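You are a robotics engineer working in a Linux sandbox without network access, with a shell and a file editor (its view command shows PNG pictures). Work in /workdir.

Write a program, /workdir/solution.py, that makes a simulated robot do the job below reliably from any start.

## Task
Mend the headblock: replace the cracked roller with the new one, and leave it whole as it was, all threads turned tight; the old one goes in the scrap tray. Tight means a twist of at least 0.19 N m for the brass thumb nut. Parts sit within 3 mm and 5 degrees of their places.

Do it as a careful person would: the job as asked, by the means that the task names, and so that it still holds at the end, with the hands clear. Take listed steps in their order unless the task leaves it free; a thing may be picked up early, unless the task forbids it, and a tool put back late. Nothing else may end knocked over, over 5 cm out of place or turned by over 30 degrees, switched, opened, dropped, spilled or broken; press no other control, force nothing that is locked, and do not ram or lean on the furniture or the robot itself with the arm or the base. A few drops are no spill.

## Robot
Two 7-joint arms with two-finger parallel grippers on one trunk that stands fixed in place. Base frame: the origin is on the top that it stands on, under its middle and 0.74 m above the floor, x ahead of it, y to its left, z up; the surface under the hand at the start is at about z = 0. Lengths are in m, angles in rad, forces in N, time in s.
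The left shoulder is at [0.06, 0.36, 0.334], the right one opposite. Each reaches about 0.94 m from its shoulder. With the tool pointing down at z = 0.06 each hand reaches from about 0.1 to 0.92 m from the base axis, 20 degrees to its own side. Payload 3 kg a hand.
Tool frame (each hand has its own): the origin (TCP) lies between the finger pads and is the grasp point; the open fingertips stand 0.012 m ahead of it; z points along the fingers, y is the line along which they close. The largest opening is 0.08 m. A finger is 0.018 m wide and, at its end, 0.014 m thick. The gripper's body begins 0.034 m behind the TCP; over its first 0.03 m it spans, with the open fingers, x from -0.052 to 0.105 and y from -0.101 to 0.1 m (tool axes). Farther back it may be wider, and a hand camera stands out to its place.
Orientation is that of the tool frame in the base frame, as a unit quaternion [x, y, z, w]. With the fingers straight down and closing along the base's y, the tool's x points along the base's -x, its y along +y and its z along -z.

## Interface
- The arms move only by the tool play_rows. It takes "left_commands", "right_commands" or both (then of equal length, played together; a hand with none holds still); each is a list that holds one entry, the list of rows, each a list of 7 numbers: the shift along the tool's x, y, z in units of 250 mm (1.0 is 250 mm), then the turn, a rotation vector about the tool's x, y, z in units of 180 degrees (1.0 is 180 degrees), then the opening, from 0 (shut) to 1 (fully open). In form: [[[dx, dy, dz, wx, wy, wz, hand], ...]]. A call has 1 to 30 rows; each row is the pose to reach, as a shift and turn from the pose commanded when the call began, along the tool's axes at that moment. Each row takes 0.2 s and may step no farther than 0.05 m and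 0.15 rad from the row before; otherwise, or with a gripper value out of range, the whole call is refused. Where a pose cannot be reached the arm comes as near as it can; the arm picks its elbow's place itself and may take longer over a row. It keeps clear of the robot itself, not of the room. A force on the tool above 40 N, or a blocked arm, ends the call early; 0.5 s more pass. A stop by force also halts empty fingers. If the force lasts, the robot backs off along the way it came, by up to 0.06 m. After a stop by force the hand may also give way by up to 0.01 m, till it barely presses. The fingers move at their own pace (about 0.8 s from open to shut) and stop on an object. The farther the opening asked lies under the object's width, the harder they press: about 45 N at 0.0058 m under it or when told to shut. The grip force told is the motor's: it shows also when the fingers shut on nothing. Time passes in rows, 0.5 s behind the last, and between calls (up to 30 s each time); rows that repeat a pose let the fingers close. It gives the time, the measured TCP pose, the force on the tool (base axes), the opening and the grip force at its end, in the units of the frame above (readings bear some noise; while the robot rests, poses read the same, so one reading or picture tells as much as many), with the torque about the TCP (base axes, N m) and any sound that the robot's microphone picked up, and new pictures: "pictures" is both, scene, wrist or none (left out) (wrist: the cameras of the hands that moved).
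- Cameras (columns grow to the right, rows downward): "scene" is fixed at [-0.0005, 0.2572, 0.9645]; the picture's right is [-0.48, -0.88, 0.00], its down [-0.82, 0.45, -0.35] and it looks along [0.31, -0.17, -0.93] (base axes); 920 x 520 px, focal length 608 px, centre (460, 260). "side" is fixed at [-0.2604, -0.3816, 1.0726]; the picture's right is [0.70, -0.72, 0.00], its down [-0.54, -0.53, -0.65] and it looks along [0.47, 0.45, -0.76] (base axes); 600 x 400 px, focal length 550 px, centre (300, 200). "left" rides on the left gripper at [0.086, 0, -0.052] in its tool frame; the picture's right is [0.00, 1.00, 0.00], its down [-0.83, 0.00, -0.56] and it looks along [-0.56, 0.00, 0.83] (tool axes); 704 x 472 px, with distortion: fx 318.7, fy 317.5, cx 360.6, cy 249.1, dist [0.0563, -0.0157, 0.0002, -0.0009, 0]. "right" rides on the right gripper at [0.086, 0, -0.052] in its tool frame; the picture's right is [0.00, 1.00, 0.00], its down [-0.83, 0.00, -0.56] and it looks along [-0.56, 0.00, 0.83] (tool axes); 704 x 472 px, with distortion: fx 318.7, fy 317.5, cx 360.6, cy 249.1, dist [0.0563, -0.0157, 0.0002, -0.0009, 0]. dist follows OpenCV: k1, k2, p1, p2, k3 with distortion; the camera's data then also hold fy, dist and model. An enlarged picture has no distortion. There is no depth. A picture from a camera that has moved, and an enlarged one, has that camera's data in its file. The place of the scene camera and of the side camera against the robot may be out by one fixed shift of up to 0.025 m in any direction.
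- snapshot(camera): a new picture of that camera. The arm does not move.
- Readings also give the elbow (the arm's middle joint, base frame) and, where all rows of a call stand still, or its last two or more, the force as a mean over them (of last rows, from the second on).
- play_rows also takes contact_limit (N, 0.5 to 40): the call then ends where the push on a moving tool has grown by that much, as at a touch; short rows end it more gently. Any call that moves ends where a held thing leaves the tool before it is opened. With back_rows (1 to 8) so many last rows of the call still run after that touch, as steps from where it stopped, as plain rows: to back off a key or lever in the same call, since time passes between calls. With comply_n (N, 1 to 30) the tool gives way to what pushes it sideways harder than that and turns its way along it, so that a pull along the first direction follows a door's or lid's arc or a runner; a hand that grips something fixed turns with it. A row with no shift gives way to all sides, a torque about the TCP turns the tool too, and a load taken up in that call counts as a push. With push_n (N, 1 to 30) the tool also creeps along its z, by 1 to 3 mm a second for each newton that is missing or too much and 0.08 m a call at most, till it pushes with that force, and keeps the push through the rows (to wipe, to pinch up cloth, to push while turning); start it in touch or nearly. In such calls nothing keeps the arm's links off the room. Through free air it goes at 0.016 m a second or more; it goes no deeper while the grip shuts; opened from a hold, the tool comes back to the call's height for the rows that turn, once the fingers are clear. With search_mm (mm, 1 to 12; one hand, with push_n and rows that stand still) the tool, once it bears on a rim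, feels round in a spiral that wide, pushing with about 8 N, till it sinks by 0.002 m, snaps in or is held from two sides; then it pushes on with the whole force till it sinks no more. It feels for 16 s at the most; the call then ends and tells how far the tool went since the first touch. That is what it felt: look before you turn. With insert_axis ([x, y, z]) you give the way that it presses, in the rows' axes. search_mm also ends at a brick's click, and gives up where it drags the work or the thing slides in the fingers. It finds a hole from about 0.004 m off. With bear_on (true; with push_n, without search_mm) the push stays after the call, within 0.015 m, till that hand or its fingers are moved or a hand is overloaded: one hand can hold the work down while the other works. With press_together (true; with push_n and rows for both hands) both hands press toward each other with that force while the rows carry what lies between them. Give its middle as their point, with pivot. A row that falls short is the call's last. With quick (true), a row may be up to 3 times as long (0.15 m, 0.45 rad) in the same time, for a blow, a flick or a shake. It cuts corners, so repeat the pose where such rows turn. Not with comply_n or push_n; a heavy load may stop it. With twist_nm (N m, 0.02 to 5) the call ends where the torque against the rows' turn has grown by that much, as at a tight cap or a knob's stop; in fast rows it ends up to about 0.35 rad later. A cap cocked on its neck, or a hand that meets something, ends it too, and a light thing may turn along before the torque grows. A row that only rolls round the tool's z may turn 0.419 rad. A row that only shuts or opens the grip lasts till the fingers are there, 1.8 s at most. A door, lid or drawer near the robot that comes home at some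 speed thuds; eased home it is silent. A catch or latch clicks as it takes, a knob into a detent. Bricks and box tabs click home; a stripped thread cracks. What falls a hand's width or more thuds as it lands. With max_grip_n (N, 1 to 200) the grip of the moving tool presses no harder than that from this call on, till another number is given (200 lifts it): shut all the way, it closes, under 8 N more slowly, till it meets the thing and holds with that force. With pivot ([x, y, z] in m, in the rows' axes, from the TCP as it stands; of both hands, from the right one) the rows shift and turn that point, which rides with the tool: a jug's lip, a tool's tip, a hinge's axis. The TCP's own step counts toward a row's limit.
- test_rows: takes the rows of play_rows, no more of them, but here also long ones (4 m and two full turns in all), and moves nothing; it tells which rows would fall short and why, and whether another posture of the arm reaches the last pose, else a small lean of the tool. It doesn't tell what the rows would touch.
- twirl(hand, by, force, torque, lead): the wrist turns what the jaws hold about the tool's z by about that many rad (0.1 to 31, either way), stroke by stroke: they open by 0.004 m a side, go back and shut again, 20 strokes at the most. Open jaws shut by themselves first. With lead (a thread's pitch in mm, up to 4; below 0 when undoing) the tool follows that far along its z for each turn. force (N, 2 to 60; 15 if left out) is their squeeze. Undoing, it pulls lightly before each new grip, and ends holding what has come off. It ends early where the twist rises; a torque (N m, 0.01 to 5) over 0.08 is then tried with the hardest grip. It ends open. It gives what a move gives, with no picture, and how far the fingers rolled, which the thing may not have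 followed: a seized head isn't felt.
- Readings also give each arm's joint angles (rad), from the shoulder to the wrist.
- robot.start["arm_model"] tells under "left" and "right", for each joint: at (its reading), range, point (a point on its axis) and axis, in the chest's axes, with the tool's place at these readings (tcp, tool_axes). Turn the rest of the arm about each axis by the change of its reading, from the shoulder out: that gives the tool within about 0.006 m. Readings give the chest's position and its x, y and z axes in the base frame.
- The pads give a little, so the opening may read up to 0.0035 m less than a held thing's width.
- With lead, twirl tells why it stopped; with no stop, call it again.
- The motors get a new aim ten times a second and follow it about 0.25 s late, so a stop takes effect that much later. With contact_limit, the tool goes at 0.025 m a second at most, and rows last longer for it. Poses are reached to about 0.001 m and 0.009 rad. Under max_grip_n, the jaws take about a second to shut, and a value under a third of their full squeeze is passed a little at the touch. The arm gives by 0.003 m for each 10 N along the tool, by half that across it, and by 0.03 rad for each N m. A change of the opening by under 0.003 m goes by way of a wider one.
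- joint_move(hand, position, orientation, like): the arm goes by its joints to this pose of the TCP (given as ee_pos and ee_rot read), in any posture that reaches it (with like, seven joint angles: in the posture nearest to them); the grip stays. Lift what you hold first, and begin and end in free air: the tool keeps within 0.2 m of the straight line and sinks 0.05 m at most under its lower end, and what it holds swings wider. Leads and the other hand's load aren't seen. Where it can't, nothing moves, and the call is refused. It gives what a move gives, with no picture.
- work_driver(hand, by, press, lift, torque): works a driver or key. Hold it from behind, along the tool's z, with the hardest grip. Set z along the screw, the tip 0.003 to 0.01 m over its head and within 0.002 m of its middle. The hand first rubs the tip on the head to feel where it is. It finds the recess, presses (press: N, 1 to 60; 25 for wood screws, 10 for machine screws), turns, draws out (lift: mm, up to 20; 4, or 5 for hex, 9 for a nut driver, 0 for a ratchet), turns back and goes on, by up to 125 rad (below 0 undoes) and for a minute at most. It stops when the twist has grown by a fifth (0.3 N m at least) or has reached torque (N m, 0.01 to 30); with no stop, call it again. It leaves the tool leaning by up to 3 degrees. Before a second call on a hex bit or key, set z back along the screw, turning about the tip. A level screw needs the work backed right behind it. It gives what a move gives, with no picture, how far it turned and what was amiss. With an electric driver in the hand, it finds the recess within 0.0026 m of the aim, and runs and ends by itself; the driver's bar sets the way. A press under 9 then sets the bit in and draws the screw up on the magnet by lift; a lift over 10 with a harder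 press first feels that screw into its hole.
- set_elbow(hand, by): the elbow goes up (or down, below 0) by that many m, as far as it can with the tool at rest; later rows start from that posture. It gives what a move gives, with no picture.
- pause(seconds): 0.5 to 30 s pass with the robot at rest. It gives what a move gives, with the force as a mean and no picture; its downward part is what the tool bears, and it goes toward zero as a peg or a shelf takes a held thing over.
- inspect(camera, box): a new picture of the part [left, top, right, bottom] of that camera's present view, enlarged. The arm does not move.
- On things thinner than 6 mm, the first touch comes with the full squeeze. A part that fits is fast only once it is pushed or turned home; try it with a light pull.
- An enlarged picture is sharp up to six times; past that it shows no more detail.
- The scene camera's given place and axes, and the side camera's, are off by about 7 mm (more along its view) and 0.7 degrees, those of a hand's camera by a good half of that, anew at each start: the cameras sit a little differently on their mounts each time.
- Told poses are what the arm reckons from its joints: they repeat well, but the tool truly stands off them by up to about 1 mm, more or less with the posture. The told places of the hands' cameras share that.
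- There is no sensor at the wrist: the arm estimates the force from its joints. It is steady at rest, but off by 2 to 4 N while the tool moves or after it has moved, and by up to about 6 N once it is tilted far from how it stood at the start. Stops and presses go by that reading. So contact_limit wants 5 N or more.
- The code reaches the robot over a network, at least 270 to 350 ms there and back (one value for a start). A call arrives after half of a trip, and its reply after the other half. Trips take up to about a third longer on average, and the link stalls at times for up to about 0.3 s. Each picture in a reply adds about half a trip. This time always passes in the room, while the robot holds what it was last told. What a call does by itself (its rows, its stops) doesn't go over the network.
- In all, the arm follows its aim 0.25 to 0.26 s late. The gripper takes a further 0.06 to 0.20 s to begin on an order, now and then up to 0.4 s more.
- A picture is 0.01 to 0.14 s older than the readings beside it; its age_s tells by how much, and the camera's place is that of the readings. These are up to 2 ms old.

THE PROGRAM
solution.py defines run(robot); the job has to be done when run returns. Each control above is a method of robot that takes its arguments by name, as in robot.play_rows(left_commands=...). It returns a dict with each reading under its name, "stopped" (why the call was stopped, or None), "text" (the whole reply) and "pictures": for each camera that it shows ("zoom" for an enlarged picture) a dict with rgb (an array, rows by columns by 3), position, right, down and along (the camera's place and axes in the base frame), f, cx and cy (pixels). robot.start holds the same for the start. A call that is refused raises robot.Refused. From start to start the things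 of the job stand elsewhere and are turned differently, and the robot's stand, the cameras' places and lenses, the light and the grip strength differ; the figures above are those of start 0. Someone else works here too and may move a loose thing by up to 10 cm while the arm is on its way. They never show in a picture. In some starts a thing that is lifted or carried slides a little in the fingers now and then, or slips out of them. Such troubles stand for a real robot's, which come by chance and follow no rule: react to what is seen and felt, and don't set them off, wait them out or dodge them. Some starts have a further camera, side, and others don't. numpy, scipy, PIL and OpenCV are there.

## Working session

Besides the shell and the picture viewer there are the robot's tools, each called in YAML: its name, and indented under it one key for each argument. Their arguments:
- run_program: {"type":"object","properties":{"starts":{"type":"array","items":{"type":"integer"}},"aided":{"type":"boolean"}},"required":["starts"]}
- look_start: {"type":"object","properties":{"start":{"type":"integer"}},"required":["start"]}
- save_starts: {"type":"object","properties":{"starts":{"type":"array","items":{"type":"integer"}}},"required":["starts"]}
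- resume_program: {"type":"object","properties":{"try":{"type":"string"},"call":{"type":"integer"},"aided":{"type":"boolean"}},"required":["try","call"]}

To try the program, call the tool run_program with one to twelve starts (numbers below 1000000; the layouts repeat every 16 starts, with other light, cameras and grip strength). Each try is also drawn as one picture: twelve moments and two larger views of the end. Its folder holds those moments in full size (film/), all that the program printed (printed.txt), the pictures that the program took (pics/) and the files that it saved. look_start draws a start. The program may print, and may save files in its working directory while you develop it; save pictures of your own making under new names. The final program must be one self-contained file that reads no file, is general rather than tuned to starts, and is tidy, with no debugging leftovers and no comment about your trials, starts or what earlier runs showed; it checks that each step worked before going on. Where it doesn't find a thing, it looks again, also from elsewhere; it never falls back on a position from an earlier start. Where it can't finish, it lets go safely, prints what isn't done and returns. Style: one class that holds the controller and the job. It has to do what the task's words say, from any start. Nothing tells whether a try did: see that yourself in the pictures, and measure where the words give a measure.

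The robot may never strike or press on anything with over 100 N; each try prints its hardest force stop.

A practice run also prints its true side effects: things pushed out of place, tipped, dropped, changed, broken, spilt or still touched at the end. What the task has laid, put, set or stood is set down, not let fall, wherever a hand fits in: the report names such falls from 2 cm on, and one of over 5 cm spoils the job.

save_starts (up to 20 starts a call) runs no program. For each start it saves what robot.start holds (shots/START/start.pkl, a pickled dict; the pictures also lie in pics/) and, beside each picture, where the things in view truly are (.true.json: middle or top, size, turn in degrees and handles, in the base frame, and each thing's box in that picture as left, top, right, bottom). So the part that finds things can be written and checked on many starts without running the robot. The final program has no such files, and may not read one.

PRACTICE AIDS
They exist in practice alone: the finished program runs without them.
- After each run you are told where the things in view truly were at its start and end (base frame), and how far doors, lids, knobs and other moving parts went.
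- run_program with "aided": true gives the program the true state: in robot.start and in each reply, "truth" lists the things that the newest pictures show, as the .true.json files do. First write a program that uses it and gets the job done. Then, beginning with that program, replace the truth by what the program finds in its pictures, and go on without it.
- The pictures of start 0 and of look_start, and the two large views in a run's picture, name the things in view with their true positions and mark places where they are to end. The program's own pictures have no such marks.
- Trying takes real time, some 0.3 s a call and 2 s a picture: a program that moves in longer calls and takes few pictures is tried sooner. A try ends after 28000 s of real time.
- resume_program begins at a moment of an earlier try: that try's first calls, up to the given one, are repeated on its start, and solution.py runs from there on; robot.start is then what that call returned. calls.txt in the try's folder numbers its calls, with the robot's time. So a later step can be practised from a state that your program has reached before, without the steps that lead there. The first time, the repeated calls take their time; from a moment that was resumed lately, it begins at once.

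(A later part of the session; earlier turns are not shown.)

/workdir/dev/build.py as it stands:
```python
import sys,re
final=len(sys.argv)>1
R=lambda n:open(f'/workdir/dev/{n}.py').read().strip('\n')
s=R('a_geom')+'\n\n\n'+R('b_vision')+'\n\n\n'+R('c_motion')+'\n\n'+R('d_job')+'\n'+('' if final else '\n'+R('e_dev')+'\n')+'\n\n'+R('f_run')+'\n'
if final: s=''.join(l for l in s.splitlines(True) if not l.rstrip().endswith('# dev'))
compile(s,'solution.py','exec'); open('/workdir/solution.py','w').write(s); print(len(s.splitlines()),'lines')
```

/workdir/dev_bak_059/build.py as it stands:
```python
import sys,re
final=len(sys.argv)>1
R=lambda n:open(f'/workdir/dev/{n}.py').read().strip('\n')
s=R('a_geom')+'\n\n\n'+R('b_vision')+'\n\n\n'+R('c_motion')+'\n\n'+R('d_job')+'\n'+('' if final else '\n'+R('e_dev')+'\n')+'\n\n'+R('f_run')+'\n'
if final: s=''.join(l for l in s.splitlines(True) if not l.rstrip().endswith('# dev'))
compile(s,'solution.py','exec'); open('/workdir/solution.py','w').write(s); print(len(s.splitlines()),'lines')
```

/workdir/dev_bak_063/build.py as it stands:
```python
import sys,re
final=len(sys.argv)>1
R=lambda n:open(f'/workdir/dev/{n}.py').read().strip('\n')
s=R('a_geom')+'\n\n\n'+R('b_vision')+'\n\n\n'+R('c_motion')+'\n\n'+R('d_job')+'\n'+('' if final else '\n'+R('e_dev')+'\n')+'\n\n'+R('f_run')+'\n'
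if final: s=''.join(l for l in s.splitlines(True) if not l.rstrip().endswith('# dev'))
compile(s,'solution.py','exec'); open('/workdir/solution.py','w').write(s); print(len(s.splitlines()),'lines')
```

```bash
cd /workdir && python3 dev/build.py && sed -n 1,191p dev/mock.py | cut -c1-200
```

```text
1928 lines
"""kinematics-only run of the job on random layouts: python3 dev/mock.py first last [step]"""
import os; os.environ['OMP_NUM_THREADS']=os.environ['OPENBLAS_NUM_THREADS']='1'
import sys,pickle,time,io,contextlib,traceback
src=''.join(open(f'/workdir/dev/{f}.py').read()+'\n' for f in ('a_geom','b_vision','c_motion','d_job'))
exec(compile(src,'mock_src','exec'))
cv2.setNumThreads(1)
np.set_printoptions(precision=3,suppress=True,linewidth=200)
START=pickle.load(open('/workdir/shots/0/start.pkl','rb'))
MOVE=os.environ.get('MOVE')
def box(hx,hy,h): return shaped(tops=slab(hx,hy,h),half=(hx,hy))
def gap(a,b):
    return cKDTree(carried(a[1],slab(*a[0].half[:2],0))[:,:2]).query(carried(b[1],slab(*b[0].half[:2],0))[:,:2])[0].min()
def real_layout(seed):
    import json,glob
    T={}
    for f in glob.glob(f'/workdir/shots/{seed%16}/pics/*.true.json'):
        for t in json.load(open(f))['things']:
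            t.setdefault('centre',t.get('top')); T[t['name']]=t
    G=lambda n,z=0: placed((*T[n]['centre'][:2],z),spun(np.radians(T[n]['yaw'])))
    dx,dy=np.round(np.array(T['green tile block']['centre'][:2])-(.56,.46),2)
    P=lambda x,y,yaw: placed((x+dx,y+dy,0),spun(np.radians(yaw)))
    L=dict(block=(BLOCK,G('headblock')),leaflet=(LEAFLET,G('headblock leaflet')),scrap=(SCRAP_TRAY,G('scrap tray')),
           spares=(SPARES_TRAY,G('green spares tray') if 'green spares tray' in T else P(.3,.38,-90)),
           tile=(box(.0225,.0225,.095),P(.56,.46,89)),shirt=(box(.09,.09,.06),P(.343,.591,0)),
           shirt2=(box(.09,.09,.06),P(.337,-.369,0)),tin=(box(.03,.02,.016),P(.14,.5,-87)))
    return L,G('new roller',T['new roller']['centre'][2]),(dx,dy)
def layout(seed):
    r=np.random.default_rng(seed); U=r.uniform
    P=lambda x,y,yaw,z=0: placed((x+dx,y+dy,z),spun(np.radians(yaw)))
    while True:
        dx,dy=r.choice([0,0,0,-0.05]),r.choice([0,0,0,0,-0.05,-0.05,-0.1,-0.1,-0.15,-0.2])
        L=dict(block=(BLOCK,P(U(.155,.375),U(.075,.175),U(-140,-50))),
               leaflet=(LEAFLET,P(U(.46,.56),U(0,.2),U(-110,-72))),
               scrap=(SCRAP_TRAY,P(U(.22,.335),U(-.15,0),U(0,180))),
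               spares=(SPARES_TRAY,P(U(.255,.33),U(.315,.39),U(-112,-66))),
               tile=(box(.0225,.0225,.095),P(.56,.46,89)),shirt=(box(.09,.09,.06),P(.343,.591,0)),
               shirt2=(box(.09,.09,.06),P(.337,-.369,0)),tin=(box(.03,.02,.016),P(.14,.5,-87)))
        if L['block'][1].at[0]<0.155: continue
        feet=[(box(.085,.085,.1),placed((.06,s*.36,0),np.eye(3))) for s in (1,-1)]
        main=[L[k] for k in ('block','leaflet','scrap','spares')]
        if min(gap(a,b) for i,a in enumerate(main) for b in main[i+1:]+feet)<0.017: continue
        if r.random()<0.2:
            roller=placed(carried(L['spares'][1],(U(-.038,.038),U(-.024,.024),0.014)),np.eye(3))
        else:
            for _ in range(100):
                roller=P(U(.06,.385),U(.12,.37),0,0.01)
                if min(gap((NEW_ROLLER,roller),b) for b in main+feet)>0.02 and np.hypot(*roller.at[:2])>0.14: break
            else: continue
        return L,roller,(dx,dy)
def good(p): return SimpleNamespace(at=p.at,axes=p.axes,quality=1,support=300,colour=1,merit=1)
refined=lambda views,shape,pose,*a,**k: good(pose)
fit=lambda views,shape,pose,*a,**k: good(pose)
right_side_up=lambda views,shape,pose: pose
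without=lambda view,hulls: view
shows=lambda *a: True
class Mock(HeadblockMender):
    def __init__(s,seed):
        s.L,s.roller,s.off=(real_layout if os.environ.get('REAL') else layout)(seed); s.log=[]; s.moved=set(); s.dice=np.random.default_rng(seed+1); s.worst={}; s.t=0; s.step=''; s.swings=[]; s.change
        super().__init__(SimpleNamespace(start=dict(START)))
        s.state=dict(s.state)
        global seen_empty,sightings,calibrate
        seen_empty=lambda v,l: s.true_empty()
        sightings=lambda views,shape,*a: [good(s.L[{id(LEAFLET):'leaflet',id(SCRAP_TRAY):'scrap',id(SPARES_TRAY):'spares'}.get(id(shape),'block')][1])]
        calibrate=lambda views,shape,g: s.L['block'][1]
        s.cache=None
    def true_empty(s):
        if s.cache is None:
            e=np.ones(ROOM.shape[:3],bool); g=ROOM[:,:,0]
            e[(g[...,0]>0.68+s.off[0])|(g[...,1]<-0.47+s.off[1])|(g[...,1]>0.68+s.off[1])]=False
            lf=s.L['leaflet'][1]; loc=(g-lf.at)@lf.axes; e[(loc[...,1]>-0.112)&(abs(loc[...,0])<0.225+0.4*np.maximum(loc[...,1],0))]=False
            for k,(sh,p) in s.L.items(): e[over(g,sh,p,0.008)[...,None]&(ROOM[...,2]<sh.tops[:,2].max()+0.01)]=False
            for a in s.arms.values(): e[apart(g,a.points[0])<0.1]=False
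            e[np.hypot(g[...,0],g[...,1])<0.06]=False
            s.cache=e
        return s.cache.copy()
    def note(s,*a): s.log.append('%.0f '%s.t+' '.join(str(x) for x in a))
    def record(s): pass
    def true(s,*a): return ''
    def hard(s,post):
        c,r=arm_balls(s.arm,post); m,z=c[:,6:],r[6:]; ob=arm_balls(s.arms[OTHER[s.hand]],s.reading("joint angles",OTHER[s.hand]))
        trunk=np.hypot(m[...,0],m[...,1])-0.0-z
        beside=np.minimum(apart(m,s.arm.points[0]),apart(m,ob[0][0,0]))-0.097
        feet=np.hypot(np.maximum(beside,0),np.maximum(m[...,2]-0.155,0))-z
        other=np.linalg.norm(m[:,:,None]-ob[0][0],axis=3)-z[:,None]-ob[1]
        own=np.linalg.norm(c[:,-10:,None]-c[:,None,:6],axis=3)-r[-10:,None]-r[:6]
        return min(trunk.min(),feet.min(),other.min(),own.min())
    def trace(s,poses):
        post=s.reading('joint angles')[None]; out=[]
        for p in poses:
            post,miss=inverse(s.arm,post,p.at,p.axes)
            if miss[0]>0.002 or s.hard(post)<-0.005: break
            out.append(post[0])
        return out
    def arrive(s,pose,post):
        s.state[s.hand+'_joint angles']=post; s.tools[s.hand]=s.aims[s.hand]=pose
    def check(s,pose,post,swing=False):
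        if not s.block: return
        w=float(s.reading('gripper_width'))
        for k,(sh,p) in s.L.items():
            if k=='block' and not swing: continue
            m=hand_margin(pose,w,carried(p,sh.tops[sh.tops[:,2]>0.005]),s.load if k not in('scrap','spares') else None)
            if k=='leaflet':
                c,r=arm_balls(s.arm,post[None]); t=carried(p,sh.tops[(abs(sh.tops[:,0])<0.212)&(abs(sh.tops[:,1])<0.098)])-0.02*UP
                a=(cKDTree(t).query(c[0,6:-5])[0]-r[6:-5]).min()
                if a<s.worst.get('arm',(1,))[0]: s.worst['arm']=(round(a,3),s.step)
            if m<0: s.note('HIT',k,'%.3f'%m,pose.at,'swing' if swing else '')
            if m<s.worst.get(k,(1,))[0]: s.worst[k]=(round(m,3),s.step+'*'*swing)
    def play(s,poses,openings=None,touching=False,**limits):
        done=s.trace(poses); s.t+=1+0.22*len(poses)
        if openings:
            s.openings[s.hand]=openings[-1]; s.state[s.hand+'_gripper_width']=max(openings[0],openings[-1])
        elif not s.held: s.state[s.hand+'_gripper_width']=s.openings[s.hand]
        for p,q in zip(poses,done): s.check(p,q)
        if openings and not openings[-1]:
            near=min(s.parts,key=lambda p: 0 if p is s.held else np.linalg.norm(s.pose_of(p).at-s.aim.at))
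            s.state[s.hand+'_gripper_width']=np.mean(near.shape.widths)
        if done: s.arrive(poses[len(done)-1],done[-1])
        if len(done)<len(poses): s.note('SHORT',poses[len(done)].at); s.short=getattr(s,'short',0)+1
        return len(done)==len(poses)
    def in_reach(s,poses): return len(s.trace(poses))==len(poses)
    def swing(s,pose,posture):
        post,miss=inverse(s.arm,posture,pose.at,pose.axes); s.t+=4
        if miss[0]>0.002 or s.hard(post)<-0.005: return False
        tcps=forward(s.arm,np.linspace(s.reading('joint angles'),post[0],25))[2]; line=np.linspace(tcps[0],tcps[-1],40)
        if tcps[:,2].min()<line[:,2].min()-0.05 or cKDTree(line).query(tcps)[0].max()>0.2:
            s.note('NOSWING',s.reading('joint angles'),post[0]); s.noswing=getattr(s,'noswing',0)+1; return False
        for q in np.linspace(s.reading('joint angles'),post[0],25):
            _,_,tcp,tool=forward(s.arm,q); s.check(placed(tcp[0],tool[0]),q,True)
        s.arrive(pose,post[0]); return True
    def call(s,control,**k):
        assert control=='set_elbow'
        post=s.reading('joint angles'); s.elbows=getattr(s,'elbows',0)+1
        z=lambda q: forward(s.arm,q)[0][0,3,2]
        for _ in range(40):
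            best=post
            for d in (-0.1,0.1):
                q=post.copy(); q[2]+=d; q[0]-=d
                q,miss=inverse(s.arm,q,s.aim.at,s.aim.axes)
                if miss[0]<0.002 and s.hard(q)>-0.005 and z(q[0])>z(best)+1e-4: best=q[0]
            if best is post: break
            post=best
        s.arrive(s.aim,post)
    def look(s):
        if not s.held: s.state[s.hand+'_gripper_width']=s.openings[s.hand]
        s.empty|=s.true_empty(); return 'view'
    def map_table(s): s.leaflet,s.scrap_tray,s.spares_tray=(s.L[k][1] for k in('leaflet','scrap','spares'))
    def find_block(s,*a): return True
    def find_upright(s,part,*a):
        part.pose=part.pose or s.roller; return True
    def change_hands(s): s.changes+=1; super().change_hands()
    def lower(s,goal,beyond=0,step=0.005): return super().lower(goal,0,step)
    def draw_out(s,part):
        s.drawn=getattr(s,'drawn',0)+1; at=part.pose.at; super().draw_out(part); s.note('DRAWN',at,part.pose.at)
        part.pose=placed(2*part.pose.at-at,part.pose.axes)
    def find(s,part,views):
        if MOVE and not part.seated and id(part) not in s.moved:
            s.moved.add(id(part)); others=[(sh,p) for sh,p in s.things() if p is not part.pose]+list(s.L.values())
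            others+=[(box(.085,.085,.1),placed((.06,k*.36,0),np.eye(3))) for k in (1,-1)]+[(box(.045,.045,.1),placed((0,0,0),np.eye(3)))]
            for _ in range(60):
                p=placed(at_height(part.pose.at,part.shape.half[2])+s.dice.uniform(.05,.1)*heading(s.dice.uniform(0,7)),spun(s.dice.uniform(-.5,.5))@part.pose.axes)
                if 0.03<p.at[0]<0.6 and min(gap((part.shape,p),b) for b in others)>0.012:
                    s.note('MOVED',part.name,p.at); part.pose=p; break
        return True
    def stroke(s,nut,way):
        swing=s.fetch(nut,strokes=way); axis=s.aim.at; s.swings.append(round(swing/(np.pi/4)))
        for _ in range(2):
            if not s.roll(way*swing,0): raise Trouble('stroke short')
            s.regrip(-way*swing,axis)
        if not s.roll(way*swing,0): raise Trouble('stroke short')
        s.note('swing',swing,'reach %.2f'%apart(axis,s.arm.points[0]))
    def unscrew(s,nut): s.stroke(nut,1)
    def screw_tight(s,nut): s.stroke(nut,-1)
    def attempt(s,name,*a): s.step=name[:22]; return super().attempt(name,*a)
def one(seed):
    t=time.time(); m=Mock(seed); m.state['right_stopped']=m.state['stopped']=None; out=io.StringIO()
    with contextlib.redirect_stdout(out),contextlib.redirect_stderr(out): m.mend()
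    b=m.L['block'][1]; lines=out.getvalue().strip().split('\n')
    open(f'/workdir/tmp/mock/{seed}.txt','w').write('\n'.join(m.log)+'\n'+out.getvalue())
    print(seed,'OK ' if 'mended' in lines[-1] else 'FAIL','block %.3f %.3f %.0f'%(*b.at[:2],np.degrees(bearing_of(b))),'roller',m.roller.at,'swings',m.swings,'hands',m.changes,'short',getattr(m,'short
          {k:(float(v[0]),v[1]) for k,v in m.worst.items() if v[0]<0.001},sorted(set(lines[:-1]))[:4],len(lines)-1,'%.0fs'%(time.time()-t),flush=True)
    return m
if __name__=='__main__':
    os.makedirs('/workdir/tmp/mock',exist_ok=True)
    for seed in range(*map(int,sys.argv[1:])): one(seed)

def picture(m):
    im=np.full((700,1100,3),255,np.uint8); px=lambda p:(int((0.62-p[1])*1000),int((0.66-p[0])*1000))
    for p in m.tops(): c=int(max(0,220-p[2]*2000)); cv2.circle(im,px(p),3,(c,c,c),-1)
    for part in m.parts:
        for p in carried(m.pose_of(part),part.shape.tops): cv2.circle(im,px(p),2,(0,0,255),-1)
    return im
```

```bash
cd /workdir && sed -n 1,330p dev/c_motion.py
```

```text
# ---------------------------------------------------------------- the controller and the job

PITCH = 0.001
THREAD = 0.0058
LIGHT_GRIP, FIRM_GRIP, HARD_GRIP = 14, 38, 48
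ROOM_TO_TURN, ROOM_TO_GRASP, ROOM_TO_LEAN = 0.42, 0.34, 0.3
LEANS = (0.0, -0.16, -0.32, -0.46, -0.57, 0.32)
TABLE, TABLE_REACH = np.array([0.33, 0.03, 0.0]), (0.33, 0.55)
STATIONS = [((0.28, 0.05, 0.36), 0, 20), ((0.3, -0.15, 0.42), 90, 30), ((0.3, 0.12, 0.4), 90, 10)]
MORE_STATIONS = [((0.28, 0.2, 0.34), 45, 10), ((0.34, 0.05, 0.36), 170, 15), ((0.32, -0.18, 0.36), 10, 20)]
CALIBRATION_STATIONS = [(0, 0.21, 0), (0, 0.125, 0.025), (60, 0.15, 0), (120, 0.14, 0.01), (180, 0.125, 0.025), (180, 0.2, 0)]


class Trouble(Exception):
    """A step could not be done."""


class NoWay(Trouble):
    """The robot can't bring the hand where it is wanted."""


def part(name, shape, seat, seated=True):
    """A part of the job. On its seat (in the headblock's frame) it may stand proud; off it, it has a pose or is lost."""
    return SimpleNamespace(name=name, shape=shape, seat=seat, seated=seated, proud=0.0, pose=None, lost=False)


class HeadblockMender:
    def __init__(self, robot):
        self.robot = robot
        self.arms = {hand: read_arm(robot.start, hand) for hand in SIDE}
        self.offsets = {hand: np.zeros(3) for hand in SIDE}
        self.camera_log = {hand: [] for hand in SIDE}
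        self.state = self.tools = None
        self.take_readings(robot.start)
        self.aims = dict(self.tools)
        self.doubt = {hand: 1.0 for hand in SIDE}
        self.openings = {hand: FULL_OPENING for hand in SIDE}
        self.hand = 'right'
        self.mounts = {hand: np.zeros(6) for hand in SIDE}
        self.calibrated = set()
        self.shunned = None
        self.views = []
        self.bumps = np.zeros((0, 3))
        self.empty = np.zeros(ROOM.shape[:3], bool)
        self.block = self.leaflet = self.scrap_tray = self.spares_tray = None
        self.nuts = [part('nut', NUT, stud + NUT_SEAT * UP) for stud in STUDS]
        self.cover = part('cover', COVER, COVER_SEAT * UP)
        self.old_roller = part('cracked roller', OLD_ROLLER, SPINDLE + ROLLER_SEAT * UP)
        self.new_roller = part('new roller', NEW_ROLLER, SPINDLE + ROLLER_SEAT * UP, seated=False)
        self.parts = self.nuts + [self.cover, self.old_roller, self.new_roller]
        self.cover_bearing = 0.0
        self.held = self.grip = self.squeeze = None

    # ------------------------------------------------------------ readings and rows

    def call(self, control, **arguments):
        try:
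            reply = getattr(self.robot, control)(**arguments)
        except self.robot.Refused as refusal:
            self.note('REFUSAL', control, refusal)  # dev
            raise NoWay(f'the robot refuses ({refusal})') from refusal
        if 'left_ee_pos' in reply:
            self.take_readings(reply)
        return reply

    def take_readings(self, reply):
        self.state = reply
        self.tools = {hand: placed(self.reading('ee_pos', hand) + self.offsets[hand],
                                   Rotation.from_quat(self.reading('ee_rot', hand)).as_matrix()) for hand in SIDE}

    def take_camera_pose(self, camera):
        """Takes the tool's pose from that of its camera, which is fresher than the last reading. How the camera
        is told to ride on the tool, and the small fixed offset of the readings, are learnt from all views so far."""
        log = self.camera_log[self.hand]
        log.append((self.measured().axes, camera.axes, camera.at - self.reading('ee_pos')))
        tools, cameras, gaps = map(np.array, zip(*log))
        rates = np.vstack([np.hstack([axes, np.eye(3)[:, :2]]) for axes in tools])
        solved = np.linalg.solve(rates.T @ rates + np.diag([0, 0, 0, 0.3, 0.3]), rates.T @ gaps.ravel())
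        axes = camera.axes @ Rotation.from_matrix(cameras.transpose(0, 2, 1) @ tools).mean().as_matrix()
        self.offsets[self.hand][:2] = solved[3:]
        self.tools[self.hand] = placed(camera.at - axes @ solved[:3], axes)

    def reading(self, name, hand=None):
        return np.array(self.state[f'{hand or self.hand}_{name}'])

    def measured(self):
        return self.tools[self.hand]

    @property
    def aim(self):
        """The pose last commanded, which the rows of the next call start from."""
        return self.aims[self.hand]

    @property
    def arm(self):
        return self.arms[self.hand]

    def rows(self, poses, openings):
        rows, last = [], np.zeros(3)
        for pose, opening in zip(poses, openings):
            turn = turn_between(self.aim.axes, pose.axes)
            the_long_way = turn * (1 - 2 * np.pi / max(np.linalg.norm(turn), 1e-6))
            last = turn if np.linalg.norm(turn - last) < np.pi else the_long_way
            rows.append([*((pose.at - self.aim.at) @ self.aim.axes / 0.25), *(last / np.pi), opening / FULL_OPENING])
        return [np.array(rows).tolist()]

    def play(self, poses, openings=None, touching=False, **limits):
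        """Plays the poses; tells whether the tool got to the last one. A stop that no limit asked for is a trouble."""
        openings = openings or [self.openings[self.hand]] * len(poses)
        for first in range(0, len(poses), 30):
            batch, grips = poses[first:first + 30], openings[first:first + 30]
            start = self.aim
            reply = self.call('play_rows', **{f'{self.hand}_commands': self.rows(batch, grips)}, **limits)
            self.openings[self.hand] = grips[-1]
            end, now = batch[-1], self.measured()
            off = turn_between(end.axes, now.axes)
            if reply['stopped'] or np.linalg.norm(now.at - end.at) > 0.005 or np.linalg.norm(off) > 0.05:
                self.note('stop', reply['stopped'], now.at, end.at, self.reading('wrist_force'))  # dev
                way = end.at - start.at
                if 'contact_limit' in limits and self.still_held():
                    now = placed(start.at + way * ((now.at - start.at) @ way) / (way @ way), end.axes)
                self.aims[self.hand], self.doubt[self.hand] = now, 1.0
                self.check_hold()
                if reply['stopped'] and not limits:
                    raise Trouble('the arm met something')
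                return False
            self.doubt[self.hand] += 0.01 + (np.linalg.norm(end.at - start.at) / 0.2) ** 2
            gain = 0.0 if touching else self.doubt[self.hand] / (self.doubt[self.hand] + 1)
            self.doubt[self.hand] *= 1 - gain
            self.aims[self.hand] = placed(end.at + gain * (now.at - end.at), end.axes @ turned(min(gain, 0.25) * off))
            self.check_hold()
        return True

    def holds(self, part):
        return part.shape.widths[0] < self.reading('gripper_width') < part.shape.widths[1]

    def still_held(self):
        return not self.held or self.reading('gripper_width') > self.held.shape.widths[0] - 0.003

    def check_hold(self):
        if not self.still_held():
            part, self.held = self.held, None
            part.lost = not part.seated
            last = joined(self.measured(), self.grip)
            part.pose = placed(at_height(last.at, part.shape.half[2]), spun(bearing_of(last)))
            raise Trouble(f'the {part.name} slipped out of the fingers')

    @property
    def load(self):
        """The held part as a box in the tool's frame."""
        if self.held:
            corners = carried(self.grip, corners_of(self.held.shape))
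            return (*self.grip.at[:2], *np.ptp(corners, axis=0)[:2] / 2, corners[:, 2].max())
        return None

    def shift(self, point, axes=None, step=0.04, **limits):
        goal = placed(point, self.aim.axes if axes is None else axes)
        return self.play(glide(self.aim, goal, step), **limits)

    def rise(self, height):
        """Takes the hand straight up to that height, with the elbow raised if the arm is in its own way."""
        point, axes = at_height(self.aim.at, max(self.aim.at[2], height)), self.aim.axes
        if self.shift(point):
            return True
        with suppress(NoWay):
            self.call('set_elbow', hand=self.hand, by=0.2)
        self.note('ELBOW', self.reading('joint angles'), self.measured().at)  # dev
        return self.shift(point, axes)

    def open_jaws(self, opening):
        self.play([self.aim], [min(opening, FULL_OPENING)], touching=True)

    def shut_jaws(self, squeeze):
        if self.openings[self.hand] or squeeze != self.squeeze:
            self.squeeze = squeeze
            self.play([self.aim], [0.0], touching=True, max_grip_n=squeeze)
            self.note('shut', squeeze, self.reading('gripper_width'), self.reading('finger_force'), self.reading('wrist_force'))  # dev

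    def in_reach(self, poses):
        poses = poses[::-1][::int(np.ceil(len(poses) / 30))][::-1]
        rows = self.rows(poses, [self.openings[self.hand]] * len(poses))
        verdict = self.call('test_rows', **{f'{self.hand}_commands': rows})['text']
        if 'fall short' in verdict: self.note('refused', verdict[-260:])  # dev
        return 'fall short' not in verdict

    def swing(self, pose, posture):
        """Goes to the pose by the joints; tells whether the robot agreed to."""
        try:
            reply = self.call('joint_move', hand=self.hand, position=(pose.at - self.offsets[self.hand]).tolist(),
                              orientation=Rotation.from_matrix(pose.axes).as_quat().tolist(), like=posture.tolist())
        except NoWay:
            return False
        there = not reply['stopped'] and np.linalg.norm(self.measured().at - pose.at) < 0.004
        self.aims[self.hand], self.doubt[self.hand] = pose if there else self.measured(), 0.5
        self.check_hold()
        if reply['stopped']:
            raise Trouble('the arm met something')
        return there

    # ------------------------------------------------------------ planning and travel

    def other_balls(self):
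        """The balls that the working arm's links have to miss: the other arm, then the upper part of the leaflet."""
        centres, radii = arm_balls(self.arms[OTHER[self.hand]], self.reading('joint angles', OTHER[self.hand]))
        board = carried(self.leaflet, UPPER_LEAFLET) if self.leaflet else np.zeros((0, 3))
        return np.hstack([centres, board[None]]), np.append(radii, [0.005] * len(board))

    def follow(self, postures, sequences):
        """The postures after each pose of the sequences, and the least margin on each."""
        margins, visited, other = np.inf, [], self.other_balls()
        for poses in zip(*sequences):
            postures, miss = inverse(self.arm, postures, np.array([pose.at for pose in poses]),
                                     np.array([pose.axes for pose in poses]))
            margin = np.where(miss < 0.002, posture_margin(self.arm, postures, other), -0.05 - miss)
            margins = np.minimum(margins, margin)
            visited.append(postures)
        return visited, margins

    def plans(self, sequences, costs, tops, opening, wanted=0.015):
        """Ranks sequences of poses, best first, each with the posture that suits it."""
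        swivels, dislikes = np.array([(-0.4, 0.0014), (0.0, 0.0006), (0.4, 0.0002), (0.8, 0.001), (1.4, 0.025)]).T
        repeated = [sequence for sequence in sequences for _ in swivels]
        seeds = [seed_posture(self.arm, sequence[0], swivel) for sequence in sequences for swivel in swivels]
        visited, margins = self.follow(np.array(seeds), repeated)
        margins = margins.reshape(len(sequences), -1)
        scores = np.minimum(margins, 0.025) + 2 * np.minimum(margins - 0.005, 0) - dislikes
        found, tops = [], tops[tops[:, 2] > TRAY_FLOOR + 0.001]
        for index, (sequence, cost) in enumerate(zip(sequences, costs)):
            best = scores[index].argmax()
            if margins[index, best] < -0.012:
                continue
            room = min(hand_margin(pose, opening, tops, None if step else self.load) for step, pose in enumerate(sequence))
            found.append(SimpleNamespace(
                index=index, poses=sequence, posture=visited[0][index * len(swivels) + best], room=room,
                margin=margins[index, best], score=scores[index, best] + min(room, wanted) + 2 * min(room, 0) - cost))
        return sorted((plan for plan in found if plan.room > -0.02), key=lambda plan: -plan.score)

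    def route(self, goal, sweep, tops):
        """Up, across and down to the goal, no higher than the things on the way ask for, should the load dip."""
        start, opening, load = self.aim, float(self.reading('gripper_width')), self.load
        load = load and (*load[:4], load[4] + 0.25 * load[2])
        for height in np.arange(min(start.at[2], goal.at[2]), 0.46, 0.015):
            first, last = (placed(at_height(pose.at, max(height, pose.at[2])), pose.axes) for pose in (start, goal))
            if all(hand_margin(pose, opening, tops, load) > 0.02 for pose in glide(first, last, 0.015, 0.07, sweep)):
                break
        rise = glide(start, first) + [first] if first.at[2] > start.at[2] + 1e-4 else []
        sink = [last] + glide(last, goal) if last.at[2] > goal.at[2] + 1e-4 else []
        return rise + glide(first, last, sweep=sweep) + sink

    def travel(self, plan, tops):
        """Brings the hand to the plan's first pose, in a posture that can do the rest."""
        goal, posture = plan.poses[0], self.reading('joint angles')
        sweep = wrapped(yaw_of(goal.axes) - yaw_of(self.aim.axes))
        bearings = (plan.posture[0] + plan.posture[2]) - (posture[0] + posture[2])
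        by_joints = self.arm.side * (bearings - (plan.posture[6] - posture[6]))
        sweep += 2 * np.pi * np.round((by_joints - sweep) / (2 * np.pi))
        path, rest = self.route(goal, sweep, tops), plan.poses[1:]
        start_margin = posture_margin(self.arm, posture, self.other_balls())[0]
        roomy = self.follow(posture, [path + rest])[1][0] > min(plan.margin, start_margin, 0.012) - 0.004
        if roomy and self.in_reach(path + rest):
            return self.play(path)
        if self.change_posture(plan, tops):
            return not rest or self.in_reach(rest)
        path = self.route(goal, sweep, tops)
        return not roomy and self.in_reach(path + rest) and self.play(path)

    def change_posture(self, plan, tops):
        """Swings to the plan's first pose and posture, over the things on the way; tells whether the hand got there."""
        def clear(postures):
            _, _, tcps, tools = forward(self.arm, postures)
            margins = [hand_margin(placed(tcp, tool), opening, tops, self.load) for tcp, tool in zip(tcps, tools)]
            return min(margins) > 0.03 and tcps[:, 2].min() > 0.07

        goal, opening = plan.poses[0], float(self.reading('gripper_width'))
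        for height in np.arange(min(self.aim.at[2], goal.at[2]), 0.46, 0.03):
            ends = [placed(at_height(pose.at, max(height, pose.at[2])), pose.axes) for pose in (self.aim, goal)]
            first = inverse(self.arm, self.reading('joint angles'), ends[0].at, ends[0].axes)[0][0]
            last = inverse(self.arm, plan.posture, ends[1].at, ends[1].axes)[0][0]
            if clear(np.linspace(first, last, 20)):
                break
        if height > self.aim.at[2] + 1e-4 and not self.rise(height) and not clear(np.linspace(self.reading('joint angles'), last, 20)):
            return False
        return self.swing(ends[1], last) and (ends[1].at[2] < goal.at[2] + 1e-4 or self.shift(goal.at, goal.axes))

    def go(self, plans, tops):
        """Travels to the start of the best plan that the robot can follow."""
        for plan in plans[:6]:
            self.note('plan', plan.index, 'margin %.3f room %.3f' % (plan.margin, plan.room), plan.poses[-1].at, 'yaw %.0f lean %.2f' % (np.degrees(yaw_of(plan.poses[0].axes)), lean_of(plan.poses[0].axes)))  # dev
            if self.travel(plan, tops):
                return plan
        raise NoWay('the arm finds no way there')

    def go_high(self):
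        """Brings the hand to a roomy place high over its own side of the table."""
        turns, tops = np.radians([0, -60, 60, -120, 120, 180]), self.tops()
        poses = [[placed([0.4, -0.1 * self.arm.side, 0.45], pointing_down(yaw_of(self.aim.axes) + turn))] for turn in turns]
        self.go(self.plans(poses, 0.002 * np.abs(turns), tops, FULL_OPENING), tops)

    def park(self):
        """Folds the arm away, high up, with the flat of its shoulder toward the work."""
        def take(posture):
            _, _, tcp, tool = forward(self.arm, posture)
            return self.swing(placed(tcp[0], tool[0]), posture)

        parked = np.array([0.6, -0.1, -0.86, 1.75, -0.08, 1.45, -0.8])
        if not (self.rise(0.4) and take(parked)):
            with suppress(NoWay):
                self.go_high()
            upright = np.where([1, 0, 1, 0, 0, 0, 1], self.reading('joint angles'), parked)
            take(upright)
            take(parked)

    def change_hands(self):
        """Parks the working arm and brings the other one over the table."""
        self.park()
        self.hand = OTHER[self.hand]
        self.note('HAND', self.hand)  # dev
        ready = placed([0.36, -0.05 * self.arm.side, 0.4], pointing_down(self.arm.side * np.pi / 4))
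        self.swing(ready, inverse(self.arm, seed_posture(self.arm, ready, 0.3), ready.at, ready.axes)[0][0])

    def ease(self, hand, places):
        """How well an arm lies for the places: (point, least distance from the shoulder that the work there wants)."""
        distances = np.array([apart(point, self.arms[hand].points[0]) for point, _ in places])
        lack = min(0.0, *(distances - [least for _, least in places]), *(0.78 - distances))
        return lack + 0.015 * (hand == self.hand) - 0.2 * (hand == self.shunned)
```

```bash
cd /workdir && (timeout 560 python3 dev/mock.py 420 480 2 > tmp/m_a.txt 2>&1 &) ; timeout 560 python3 dev/mock.py 421 480 2 > tmp/m_b.txt 2>&1; sleep 10; cat tmp/m_a.txt tmp/m_b.txt | sort | cut -c1-330 | awk '{ok=($2=="OK"); n++; if(ok)k++; if(!ok || $0 !~ /\[\] 0 /) print} END{print k,n}'
```

```text
421 OK  block 0.306 -0.013 -116 roller [0.095 0.205 0.01 ] swings [6, 6, 6, 6, 6] hands 3 short 1 nosw 0 drawn 0 elb 0 {} ['do up the second nut: stroke short.'] 1 17s
437 FAIL block 0.209 0.124 -57 roller [0.068 0.211 0.01 ] swings [6, 1] hands 7 short 0 nosw 9 drawn 0 elb 0 {} ['put the cover on: the arm finds no way to the cover.'] 8 21s
440 OK  block 0.166 0.042 -110 roller [0.212 0.178 0.01 ] swings [1, 6, 6, 6] hands 4 short 2 nosw 10 drawn 0 elb 1 {} ['take off the first nut: the arm finds no way to the nut.'] 1 17s
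451 OK  block 0.197 0.116 -71 roller [0.294 0.284 0.014] swings [6, 1, 6, 1] hands 0 short 0 nosw 8 drawn 0 elb 0 {} ['do up the second nut: the arm finds no way to the nut.'] 1 15s
455 OK  block 0.336 0.075 -85 roller [0.327 0.322 0.014] swings [6, 6, 6, 6, 6] hands 2 short 1 nosw 6 drawn 0 elb 0 {} ['do up the second nut: stroke short.', 'do up the second nut: the arm finds no way to the nut.'] 2 15s
461 OK  block 0.249 0.102 -131 roller [0.201 0.294 0.01 ] swings [6, 6, 5, 5, 6] hands 0 short 3 nosw 1 drawn 0 elb 1 {'shirt2': (-0.001, 'do up the first nut')} ['do up the first nut: stroke short.'] 1 13s
473 OK  block 0.157 -0.002 -125 roller [0.204 0.175 0.01 ] swings [1, 6, 1, 6] hands 4 short 0 nosw 6 drawn 0 elb 0 {} ['take off the first nut: the arm finds no way to the nut.'] 1 14s
59 60
```

```bash
cd /workdir && grep -v "^[0-9]* \(plan\|sight\|shut\|lower\|regrip\)" tmp/mock/410.txt | cut -c1-200 | head -70
```

```text
0 STEP find the headblock
31 MOUNT [0. 0. 0.] [0. 0. 0.] [1 1 1 1 1 1] [1 1 1 1 1 1] [0.259 0.098 0.   ]
31 STEP take off the first nut
50 fetch nut q 1.00 [0.261 0.02  0.065] [0. 0. 0.] 
98 swing 4.71238898038469 reach 0.43
117 STEP take off the second nut
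132 fetch nut q 1.00 [0.257 0.176 0.065] [0. 0. 0.] 
180 swing 4.71238898038469 reach 0.57
194 STEP take off the cover
211 fetch cover q 1.00 [0.259 0.098 0.052] [0. 0. 0.] 
228 HIT scrap -0.000 [ 0.38  -0.15   0.014] 
229 STEP look into the headblock
243 STEP put the cracked roller in the scrap tray
262 fetch cracked roller q 1.00 [0.248 0.061 0.034] [0. 0. 0.] 
281 STEP put the new roller on
301 fetch new roller q 1.00 [0.109 0.237 0.01 ] [0. 0. 0.] 
325 fetch new roller q 1.00 [ 0.5  -0.35  0.01] [0. 0. 0.] 
347 seated new roller q 1.00 [0. 0. 0.] tilt 0.0 
347 STEP put the cover on
364 fetch cover q 1.00 [ 0.38  -0.15   0.006] [0. 0. 0.] 
369 HIT scrap -0.002 [ 0.38  -0.15   0.018] 
369 HIT scrap -0.002 [ 0.38  -0.15   0.017] 
369 HIT scrap -0.002 [ 0.38  -0.15   0.015] 
369 HIT scrap -0.002 [ 0.38  -0.15   0.014] 
387 seated cover q 1.00 [0. 0. 0.] tilt 0.0 
387 STEP do up the first nut
404 fetch nut q 1.00 [0.14  0.13  0.007] [0. 0. 0.] 
414 stud q 1.00 [0.261 0.02  0.   ] [0. 0.]
426 fetch nut q 1.00 [0.261 0.02  0.065] [0. 0. 0.] 
474 swing 4.71238898038469 reach 0.43
478 seated nut q 1.00 [0. 0. 0.] tilt 0.0 
478 STEP do up the second nut
493 fetch nut q 1.00 [ 0.52  -0.27   0.007] [0. 0. 0.] 
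506 NOSWING [ 2.083 -0.771 -2.009  2.394 -1.165  0.757 -2.195] [ 0.804  0.418  0.411  2.14  -0.277  0.633 -1.757]
510 NOSWING [ 2.083 -0.771 -2.009  2.394 -1.165  0.757 -2.195] [ 0.804  0.418  0.411  2.14  -0.277  0.633 -2.15 ]
514 NOSWING [ 2.083 -0.771 -2.009  2.394 -1.165  0.757 -2.195] [ 0.804  0.418  0.411  2.14  -0.277  0.633 -1.365]
518 NOSWING [ 2.083 -0.771 -2.009  2.394 -1.165  0.757 -2.195] [ 0.804  0.418  0.411  2.14  -0.277  0.633 -0.972]
522 NOSWING [ 2.083 -0.771 -2.009  2.394 -1.165  0.757 -2.195] [ 0.804  0.418  0.411  2.14  -0.277  0.633 -2.543]
526 NOSWING [ 2.083 -0.771 -2.009  2.394 -1.165  0.757 -2.195] [ 0.804  0.418  0.411  2.14  -0.277  0.633 -0.579]
526 TROUBLE the arm finds no way to the nut
532 NOSWING [ 2.005 -0.729 -1.905  2.415 -1.085  0.792 -2.241] [ 1.026  0.299  0.414  2.48  -0.307  0.403 -2.482]
536 NOSWING [ 2.005 -0.729 -1.905  2.415 -1.085  0.792 -2.241] [ 0.967  0.349  0.401  2.396 -0.318  0.442  1.636]
540 NOSWING [ 2.005 -0.729 -1.905  2.415 -1.085  0.792 -2.241] [ 1.026  0.299  0.414  2.48  -0.307  0.403 -1.958]
546 NOSWING [ 1.972 -0.715 -1.861  2.42  -1.053  0.808 -2.259] [ 1.04   0.349  0.437  2.283 -0.277  0.557 -0.404]
550 NOSWING [ 1.972 -0.715 -1.861  2.42  -1.053  0.808 -2.259] [ 0.667 -0.027  0.677  2.964  0.084  0.199 -1.88 ]
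554 NOSWING [ 1.972 -0.715 -1.861  2.42  -1.053  0.808 -2.259] [ 0.995  0.259  0.467  2.424 -0.244  0.498 -3.049]
563 STEP do up the second nut
590 TROUBLE 'str' object has no attribute 'told'
590 CRASH Traceback (most recent call last):
  File "mock_src", line 1880, in attempt
  File "mock_src", line 1559, in recover
  File "mock_src", line 1198, in find_fallen
  File "mock_src", line 528, in tumbled
  File "mock_src", line 480, in likely_poses
  File "mock_src", line 466, in overhead
  File "mock_src", line 248, in project
  File "mock_src", line 243, in eye_of
AttributeError: 'str' object has no attribute 'told'

591 STEP do up the second nut
600 NOSWING [ 2.728  0.506 -1.949  2.112  0.678  1.565  0.544] [ 0.317 -0.581  0.493  2.335 -0.133  1.678 -0.869]
608 NOSWING [ 2.862  0.929 -2.258  2.333  0.17   1.687 -1.273] [ 0.579  0.03   0.563  1.833 -0.089  1.443 -0.41 ]
623 TROUBLE 'str' object has no attribute 'told'
623 CRASH Traceback (most recent call last):
  File "mock_src", line 1880, in attempt
  File "mock_src", line 1559, in recover
  File "mock_src", line 1198, in find_fallen
  File "mock_src", line 528, in tumbled
  File "mock_src", line 480, in likely_poses
  File "mock_src", line 466, in overhead
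```

```bash
cd /workdir && grep -v "^[0-9]* \(sight\|shut\|lower\|regrip\)" tmp/mock/437.txt | cut -c1-200 | sed -n 20,110p; grep -c REFUSAL runs/05[79]_*/log.txt; grep -h REFUSAL runs/05[479]_*/log.txt | cut -c1-220 | head -20; cat tmp/t4.py
```

```text
164 NOSWING [ 0.026  0.486  1.481  2.052 -0.547  1.108 -0.784] [ 1.302  0.807 -0.396  1.006  0.288  1.377  2.011]
164 plan 48 margin 0.076 room 0.038 [ 0.52  -0.37   0.018] yaw 180 lean -0.00
176 STEP take off the cover
191 plan 1 margin 0.066 room 0.009 [0.209 0.124 0.061] yaw 123 lean 0.00
196 fetch cover q 1.00 [0.209 0.124 0.052] [0. 0. 0.] 
204 plan 43 margin 0.031 room 0.015 [ 0.2   -0.07   0.018] yaw -150 lean -0.00
215 STEP look into the headblock
231 plan 27 margin 0.095 room 0.112 [0.209 0.124 0.18 ] yaw 90 lean 0.00
233 STEP put the cracked roller in the scrap tray
245 plan 33 margin 0.030 room 0.196 [ 0.291 -0.166  0.27 ] yaw 90 lean 0.00
248 plan 3 margin 0.106 room 0.005 [0.219 0.087 0.044] yaw 178 lean 0.00
253 fetch cracked roller q 1.00 [0.219 0.087 0.034] [0. 0. 0.] 
260 plan 19 margin 0.031 room 0.010 [ 0.289 -0.166  0.031] yaw 180 lean 0.20
275 plan 55 margin 0.026 room 0.107 [ 0.331 -0.166  0.18 ] yaw 180 lean 0.00
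279 STEP put the new roller on
293 plan 14 margin 0.010 room -0.010 [0.068 0.211 0.021] yaw 123 lean -0.16
300 fetch new roller q 1.00 [0.068 0.211 0.01 ] [0. 0. 0.] 
308 plan 58 margin 0.037 room 0.016 [0.24  0.23  0.025] yaw -150 lean -0.16
319 plan 2 margin 0.029 room 0.012 [0.24  0.23  0.021] yaw -147 lean 0.00
323 fetch new roller q 1.00 [0.24 0.23 0.01] [0. 0. 0.] 
330 plan 3 margin 0.110 room 0.005 [0.219 0.087 0.044] yaw 178 lean 0.00
343 seated new roller q 1.00 [0. 0. 0.] tilt 0.0 
343 STEP put the cover on
357 plan 0 margin 0.018 room 0.015 [ 0.2   -0.07   0.014] yaw 30 lean 0.00
361 fetch cover q 1.00 [ 0.2   -0.07   0.006] [0. 0. 0.] 
369 plan 2 margin 0.024 room 0.029 [0.293 0.179 0.12 ] yaw -57 lean 0.00
376 plan 0 margin 0.005 room 0.009 [0.209 0.124 0.061] yaw -57 lean 0.00
381 NOSWING [ 1.61   0.308 -0.465  2.06   0.188  0.814  2.024] [-0.103  0.379  1.38   2.332 -0.526  0.807 -3.648]
381 TROUBLE the arm finds no way to the cover
384 plan 5 margin 0.031 room 0.015 [ 0.2   -0.07   0.018] yaw 30 lean -0.00
396 STEP put the cover on
412 HAND left
416 plan 6 margin 0.030 room 0.211 [0.209 0.124 0.3  ] yaw 33 lean 0.00
419 plan 33 margin 0.012 room 0.133 [0.234 0.125 0.215] yaw 3 lean 0.00
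421 plan 6 margin 0.012 room 0.168 [0.209 0.124 0.24 ] yaw -27 lean 0.00
423 plan 6 margin 0.014 room 0.155 [0.21  0.114 0.23 ] yaw -87 lean 0.00
425 plan 35 margin 0.022 room 0.114 [0.264 0.127 0.215] yaw -177 lean 0.00
429 plan 6 margin 0.026 room 0.202 [0.209 0.124 0.29 ] yaw -147 lean 0.00
431 MOUNT [0. 0. 0.] [0. 0. 0.] [1 1 1 1 1 1] [1 1 1 1 1 1] [0.209 0.124 0.   ]
431 plan 1 margin 0.033 room 0.015 [ 0.2   -0.07   0.014] yaw -150 lean 0.00
435 fetch cover q 1.00 [ 0.2   -0.07   0.006] [0. 0. 0.] 
443 plan 3 margin 0.006 room 0.046 [0.126 0.069 0.15 ] yaw 123 lean 0.00
449 plan 0 margin 0.004 room 0.009 [0.209 0.124 0.061] yaw 123 lean 0.00
456 NOSWING [ 0.731 -0.955  0.441  2.579  0.358  1.476 -3.169] [-1.347  1.099  2.618  2.601 -0.461  1.578 -2.597]
456 TROUBLE the arm finds no way to the cover
458 plan 34 margin 0.053 room 0.015 [ 0.2   -0.07   0.018] yaw -150 lean -0.00
472 STEP put the cover on
491 HAND right
495 plan 0 margin 0.018 room 0.015 [ 0.2   -0.07   0.014] yaw 30 lean 0.00
499 fetch cover q 1.00 [ 0.2   -0.07   0.006] [0. 0. 0.] 
507 plan 2 margin 0.024 room 0.029 [0.293 0.179 0.12 ] yaw -57 lean 0.00
514 plan 0 margin 0.005 room 0.009 [0.209 0.124 0.061] yaw -57 lean 0.00
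519 NOSWING [ 1.61   0.308 -0.465  2.06   0.188  0.814  2.024] [-0.103  0.379  1.38   2.332 -0.526  0.807 -3.648]
519 TROUBLE the arm finds no way to the cover
521 plan 5 margin 0.031 room 0.015 [ 0.2   -0.07   0.018] yaw 30 lean -0.00
534 STEP put the cover on
549 HAND left
553 plan 1 margin 0.033 room 0.015 [ 0.2   -0.07   0.014] yaw -150 lean 0.00
559 fetch cover q 1.00 [ 0.2   -0.07   0.006] [0. 0. 0.] 
567 plan 3 margin 0.006 room 0.046 [0.126 0.069 0.15 ] yaw 123 lean 0.00
573 plan 0 margin 0.004 room 0.009 [0.209 0.124 0.061] yaw 123 lean 0.00
580 NOSWING [ 0.731 -0.955  0.441  2.579  0.358  1.476 -3.169] [-1.347  1.099  2.618  2.601 -0.461  1.578 -2.597]
580 TROUBLE the arm finds no way to the cover
582 plan 34 margin 0.053 room 0.015 [ 0.2   -0.07   0.018] yaw -150 lean -0.00
596 STEP put the cover on
615 HAND right
619 plan 0 margin 0.018 room 0.015 [ 0.2   -0.07   0.014] yaw 30 lean 0.00
623 fetch cover q 1.00 [ 0.2   -0.07   0.006] [0. 0. 0.] 
631 plan 2 margin 0.024 room 0.029 [0.293 0.179 0.12 ] yaw -57 lean 0.00
637 plan 0 margin 0.005 room 0.009 [0.209 0.124 0.061] yaw -57 lean 0.00
643 NOSWING [ 1.61   0.308 -0.465  2.06   0.188  0.814  2.024] [-0.103  0.379  1.38   2.332 -0.526  0.807 -3.648]
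643 TROUBLE the arm finds no way to the cover
645 plan 5 margin 0.031 room 0.015 [ 0.2   -0.07   0.018] yaw 30 lean -0.00
658 STEP put the cover on
673 HAND left
677 plan 1 margin 0.033 room 0.015 [ 0.2   -0.07   0.014] yaw -150 lean 0.00
683 fetch cover q 1.00 [ 0.2   -0.07   0.006] [0. 0. 0.] 
690 plan 3 margin 0.006 room 0.046 [0.126 0.069 0.15 ] yaw 123 lean 0.00
697 plan 0 margin 0.004 room 0.009 [0.209 0.124 0.061] yaw 123 lean 0.00
704 NOSWING [ 0.731 -0.955  0.441  2.579  0.358  1.476 -3.169] [-1.347  1.099  2.618  2.601 -0.461  1.578 -2.597]
704 TROUBLE the arm finds no way to the cover
706 plan 34 margin 0.053 room 0.015 [ 0.2   -0.07   0.018] yaw -150 lean -0.00
720 STEP put the cover on
739 HAND right
743 plan 0 margin 0.018 room 0.015 [ 0.2   -0.07   0.014] yaw 30 lean 0.00
747 fetch cover q 1.00 [ 0.2   -0.07   0.006] [0. 0. 0.] 
755 plan 2 margin 0.024 room 0.029 [0.293 0.179 0.12 ] yaw -57 lean 0.00
761 plan 0 margin 0.005 room 0.009 [0.209 0.124 0.061] yaw -57 lean 0.00
767 NOSWING [ 1.61   0.308 -0.465  2.06   0.188  0.814  2.024] [-0.103  0.379  1.38   2.332 -0.526  0.807 -3.648]
767 TROUBLE the arm finds no way to the cover
769 plan 5 margin 0.031 room 0.015 [ 0.2   -0.07   0.018] yaw 30 lean -0.00
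runs/057_start254/log.txt:0
runs/057_start255/log.txt:0
runs/057_start256/log.txt:0
runs/057_start257/log.txt:0
runs/057_start258/log.txt:0
runs/057_start261/log.txt:0
runs/057_start262/log.txt:1
runs/057_start263/log.txt:0
runs/057_start264/log.txt:0
runs/057_start265/log.txt:0
runs/057_start266/log.txt:2
runs/057_start267/log.txt:1
runs/059_start268/log.txt:0
runs/059_start269/log.txt:0
runs/059_start270/log.txt:0
runs/059_start271/log.txt:0
runs/059_start272/log.txt:0
runs/059_start273/log.txt:0
runs/059_start274/log.txt:0
runs/059_start275/log.txt:0
runs/059_start276/log.txt:0
runs/059_start277/log.txt:0
runs/059_start278/log.txt:1
runs/059_start279/log.txt:0
642.4 REFUSAL joint_move it found no way there; nothing moved
644.9 REFUSAL joint_move it found no way there; nothing moved
644.9 REFUSAL joint_move it found no way there; nothing moved
644.9 REFUSAL joint_move it found no way there; nothing moved
540.4 REFUSAL joint_move it found no way there; nothing moved
902.3 REFUSAL joint_move it found no way there; nothing moved
942.0 REFUSAL joint_move it found no way there; nothing moved
482.3 REFUSAL joint_move it found no way there; nothing moved
557.3 REFUSAL joint_move it found no way there; nothing moved
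import sys; seeds=list(map(int,sys.argv[1:])); __name__='m'
exec(open('dev/mock.py').read())
ims=[cv2.resize(picture(one(s)),None,fx=0.6,fy=0.6,interpolation=cv2.INTER_AREA) for s in seeds]
while len(ims)%3: ims.append(ims[0]*0)
cv2.imwrite('tmp/a.png',np.vstack([np.hstack(ims[i:i+3]) for i in range(0,len(ims),3)]))
```

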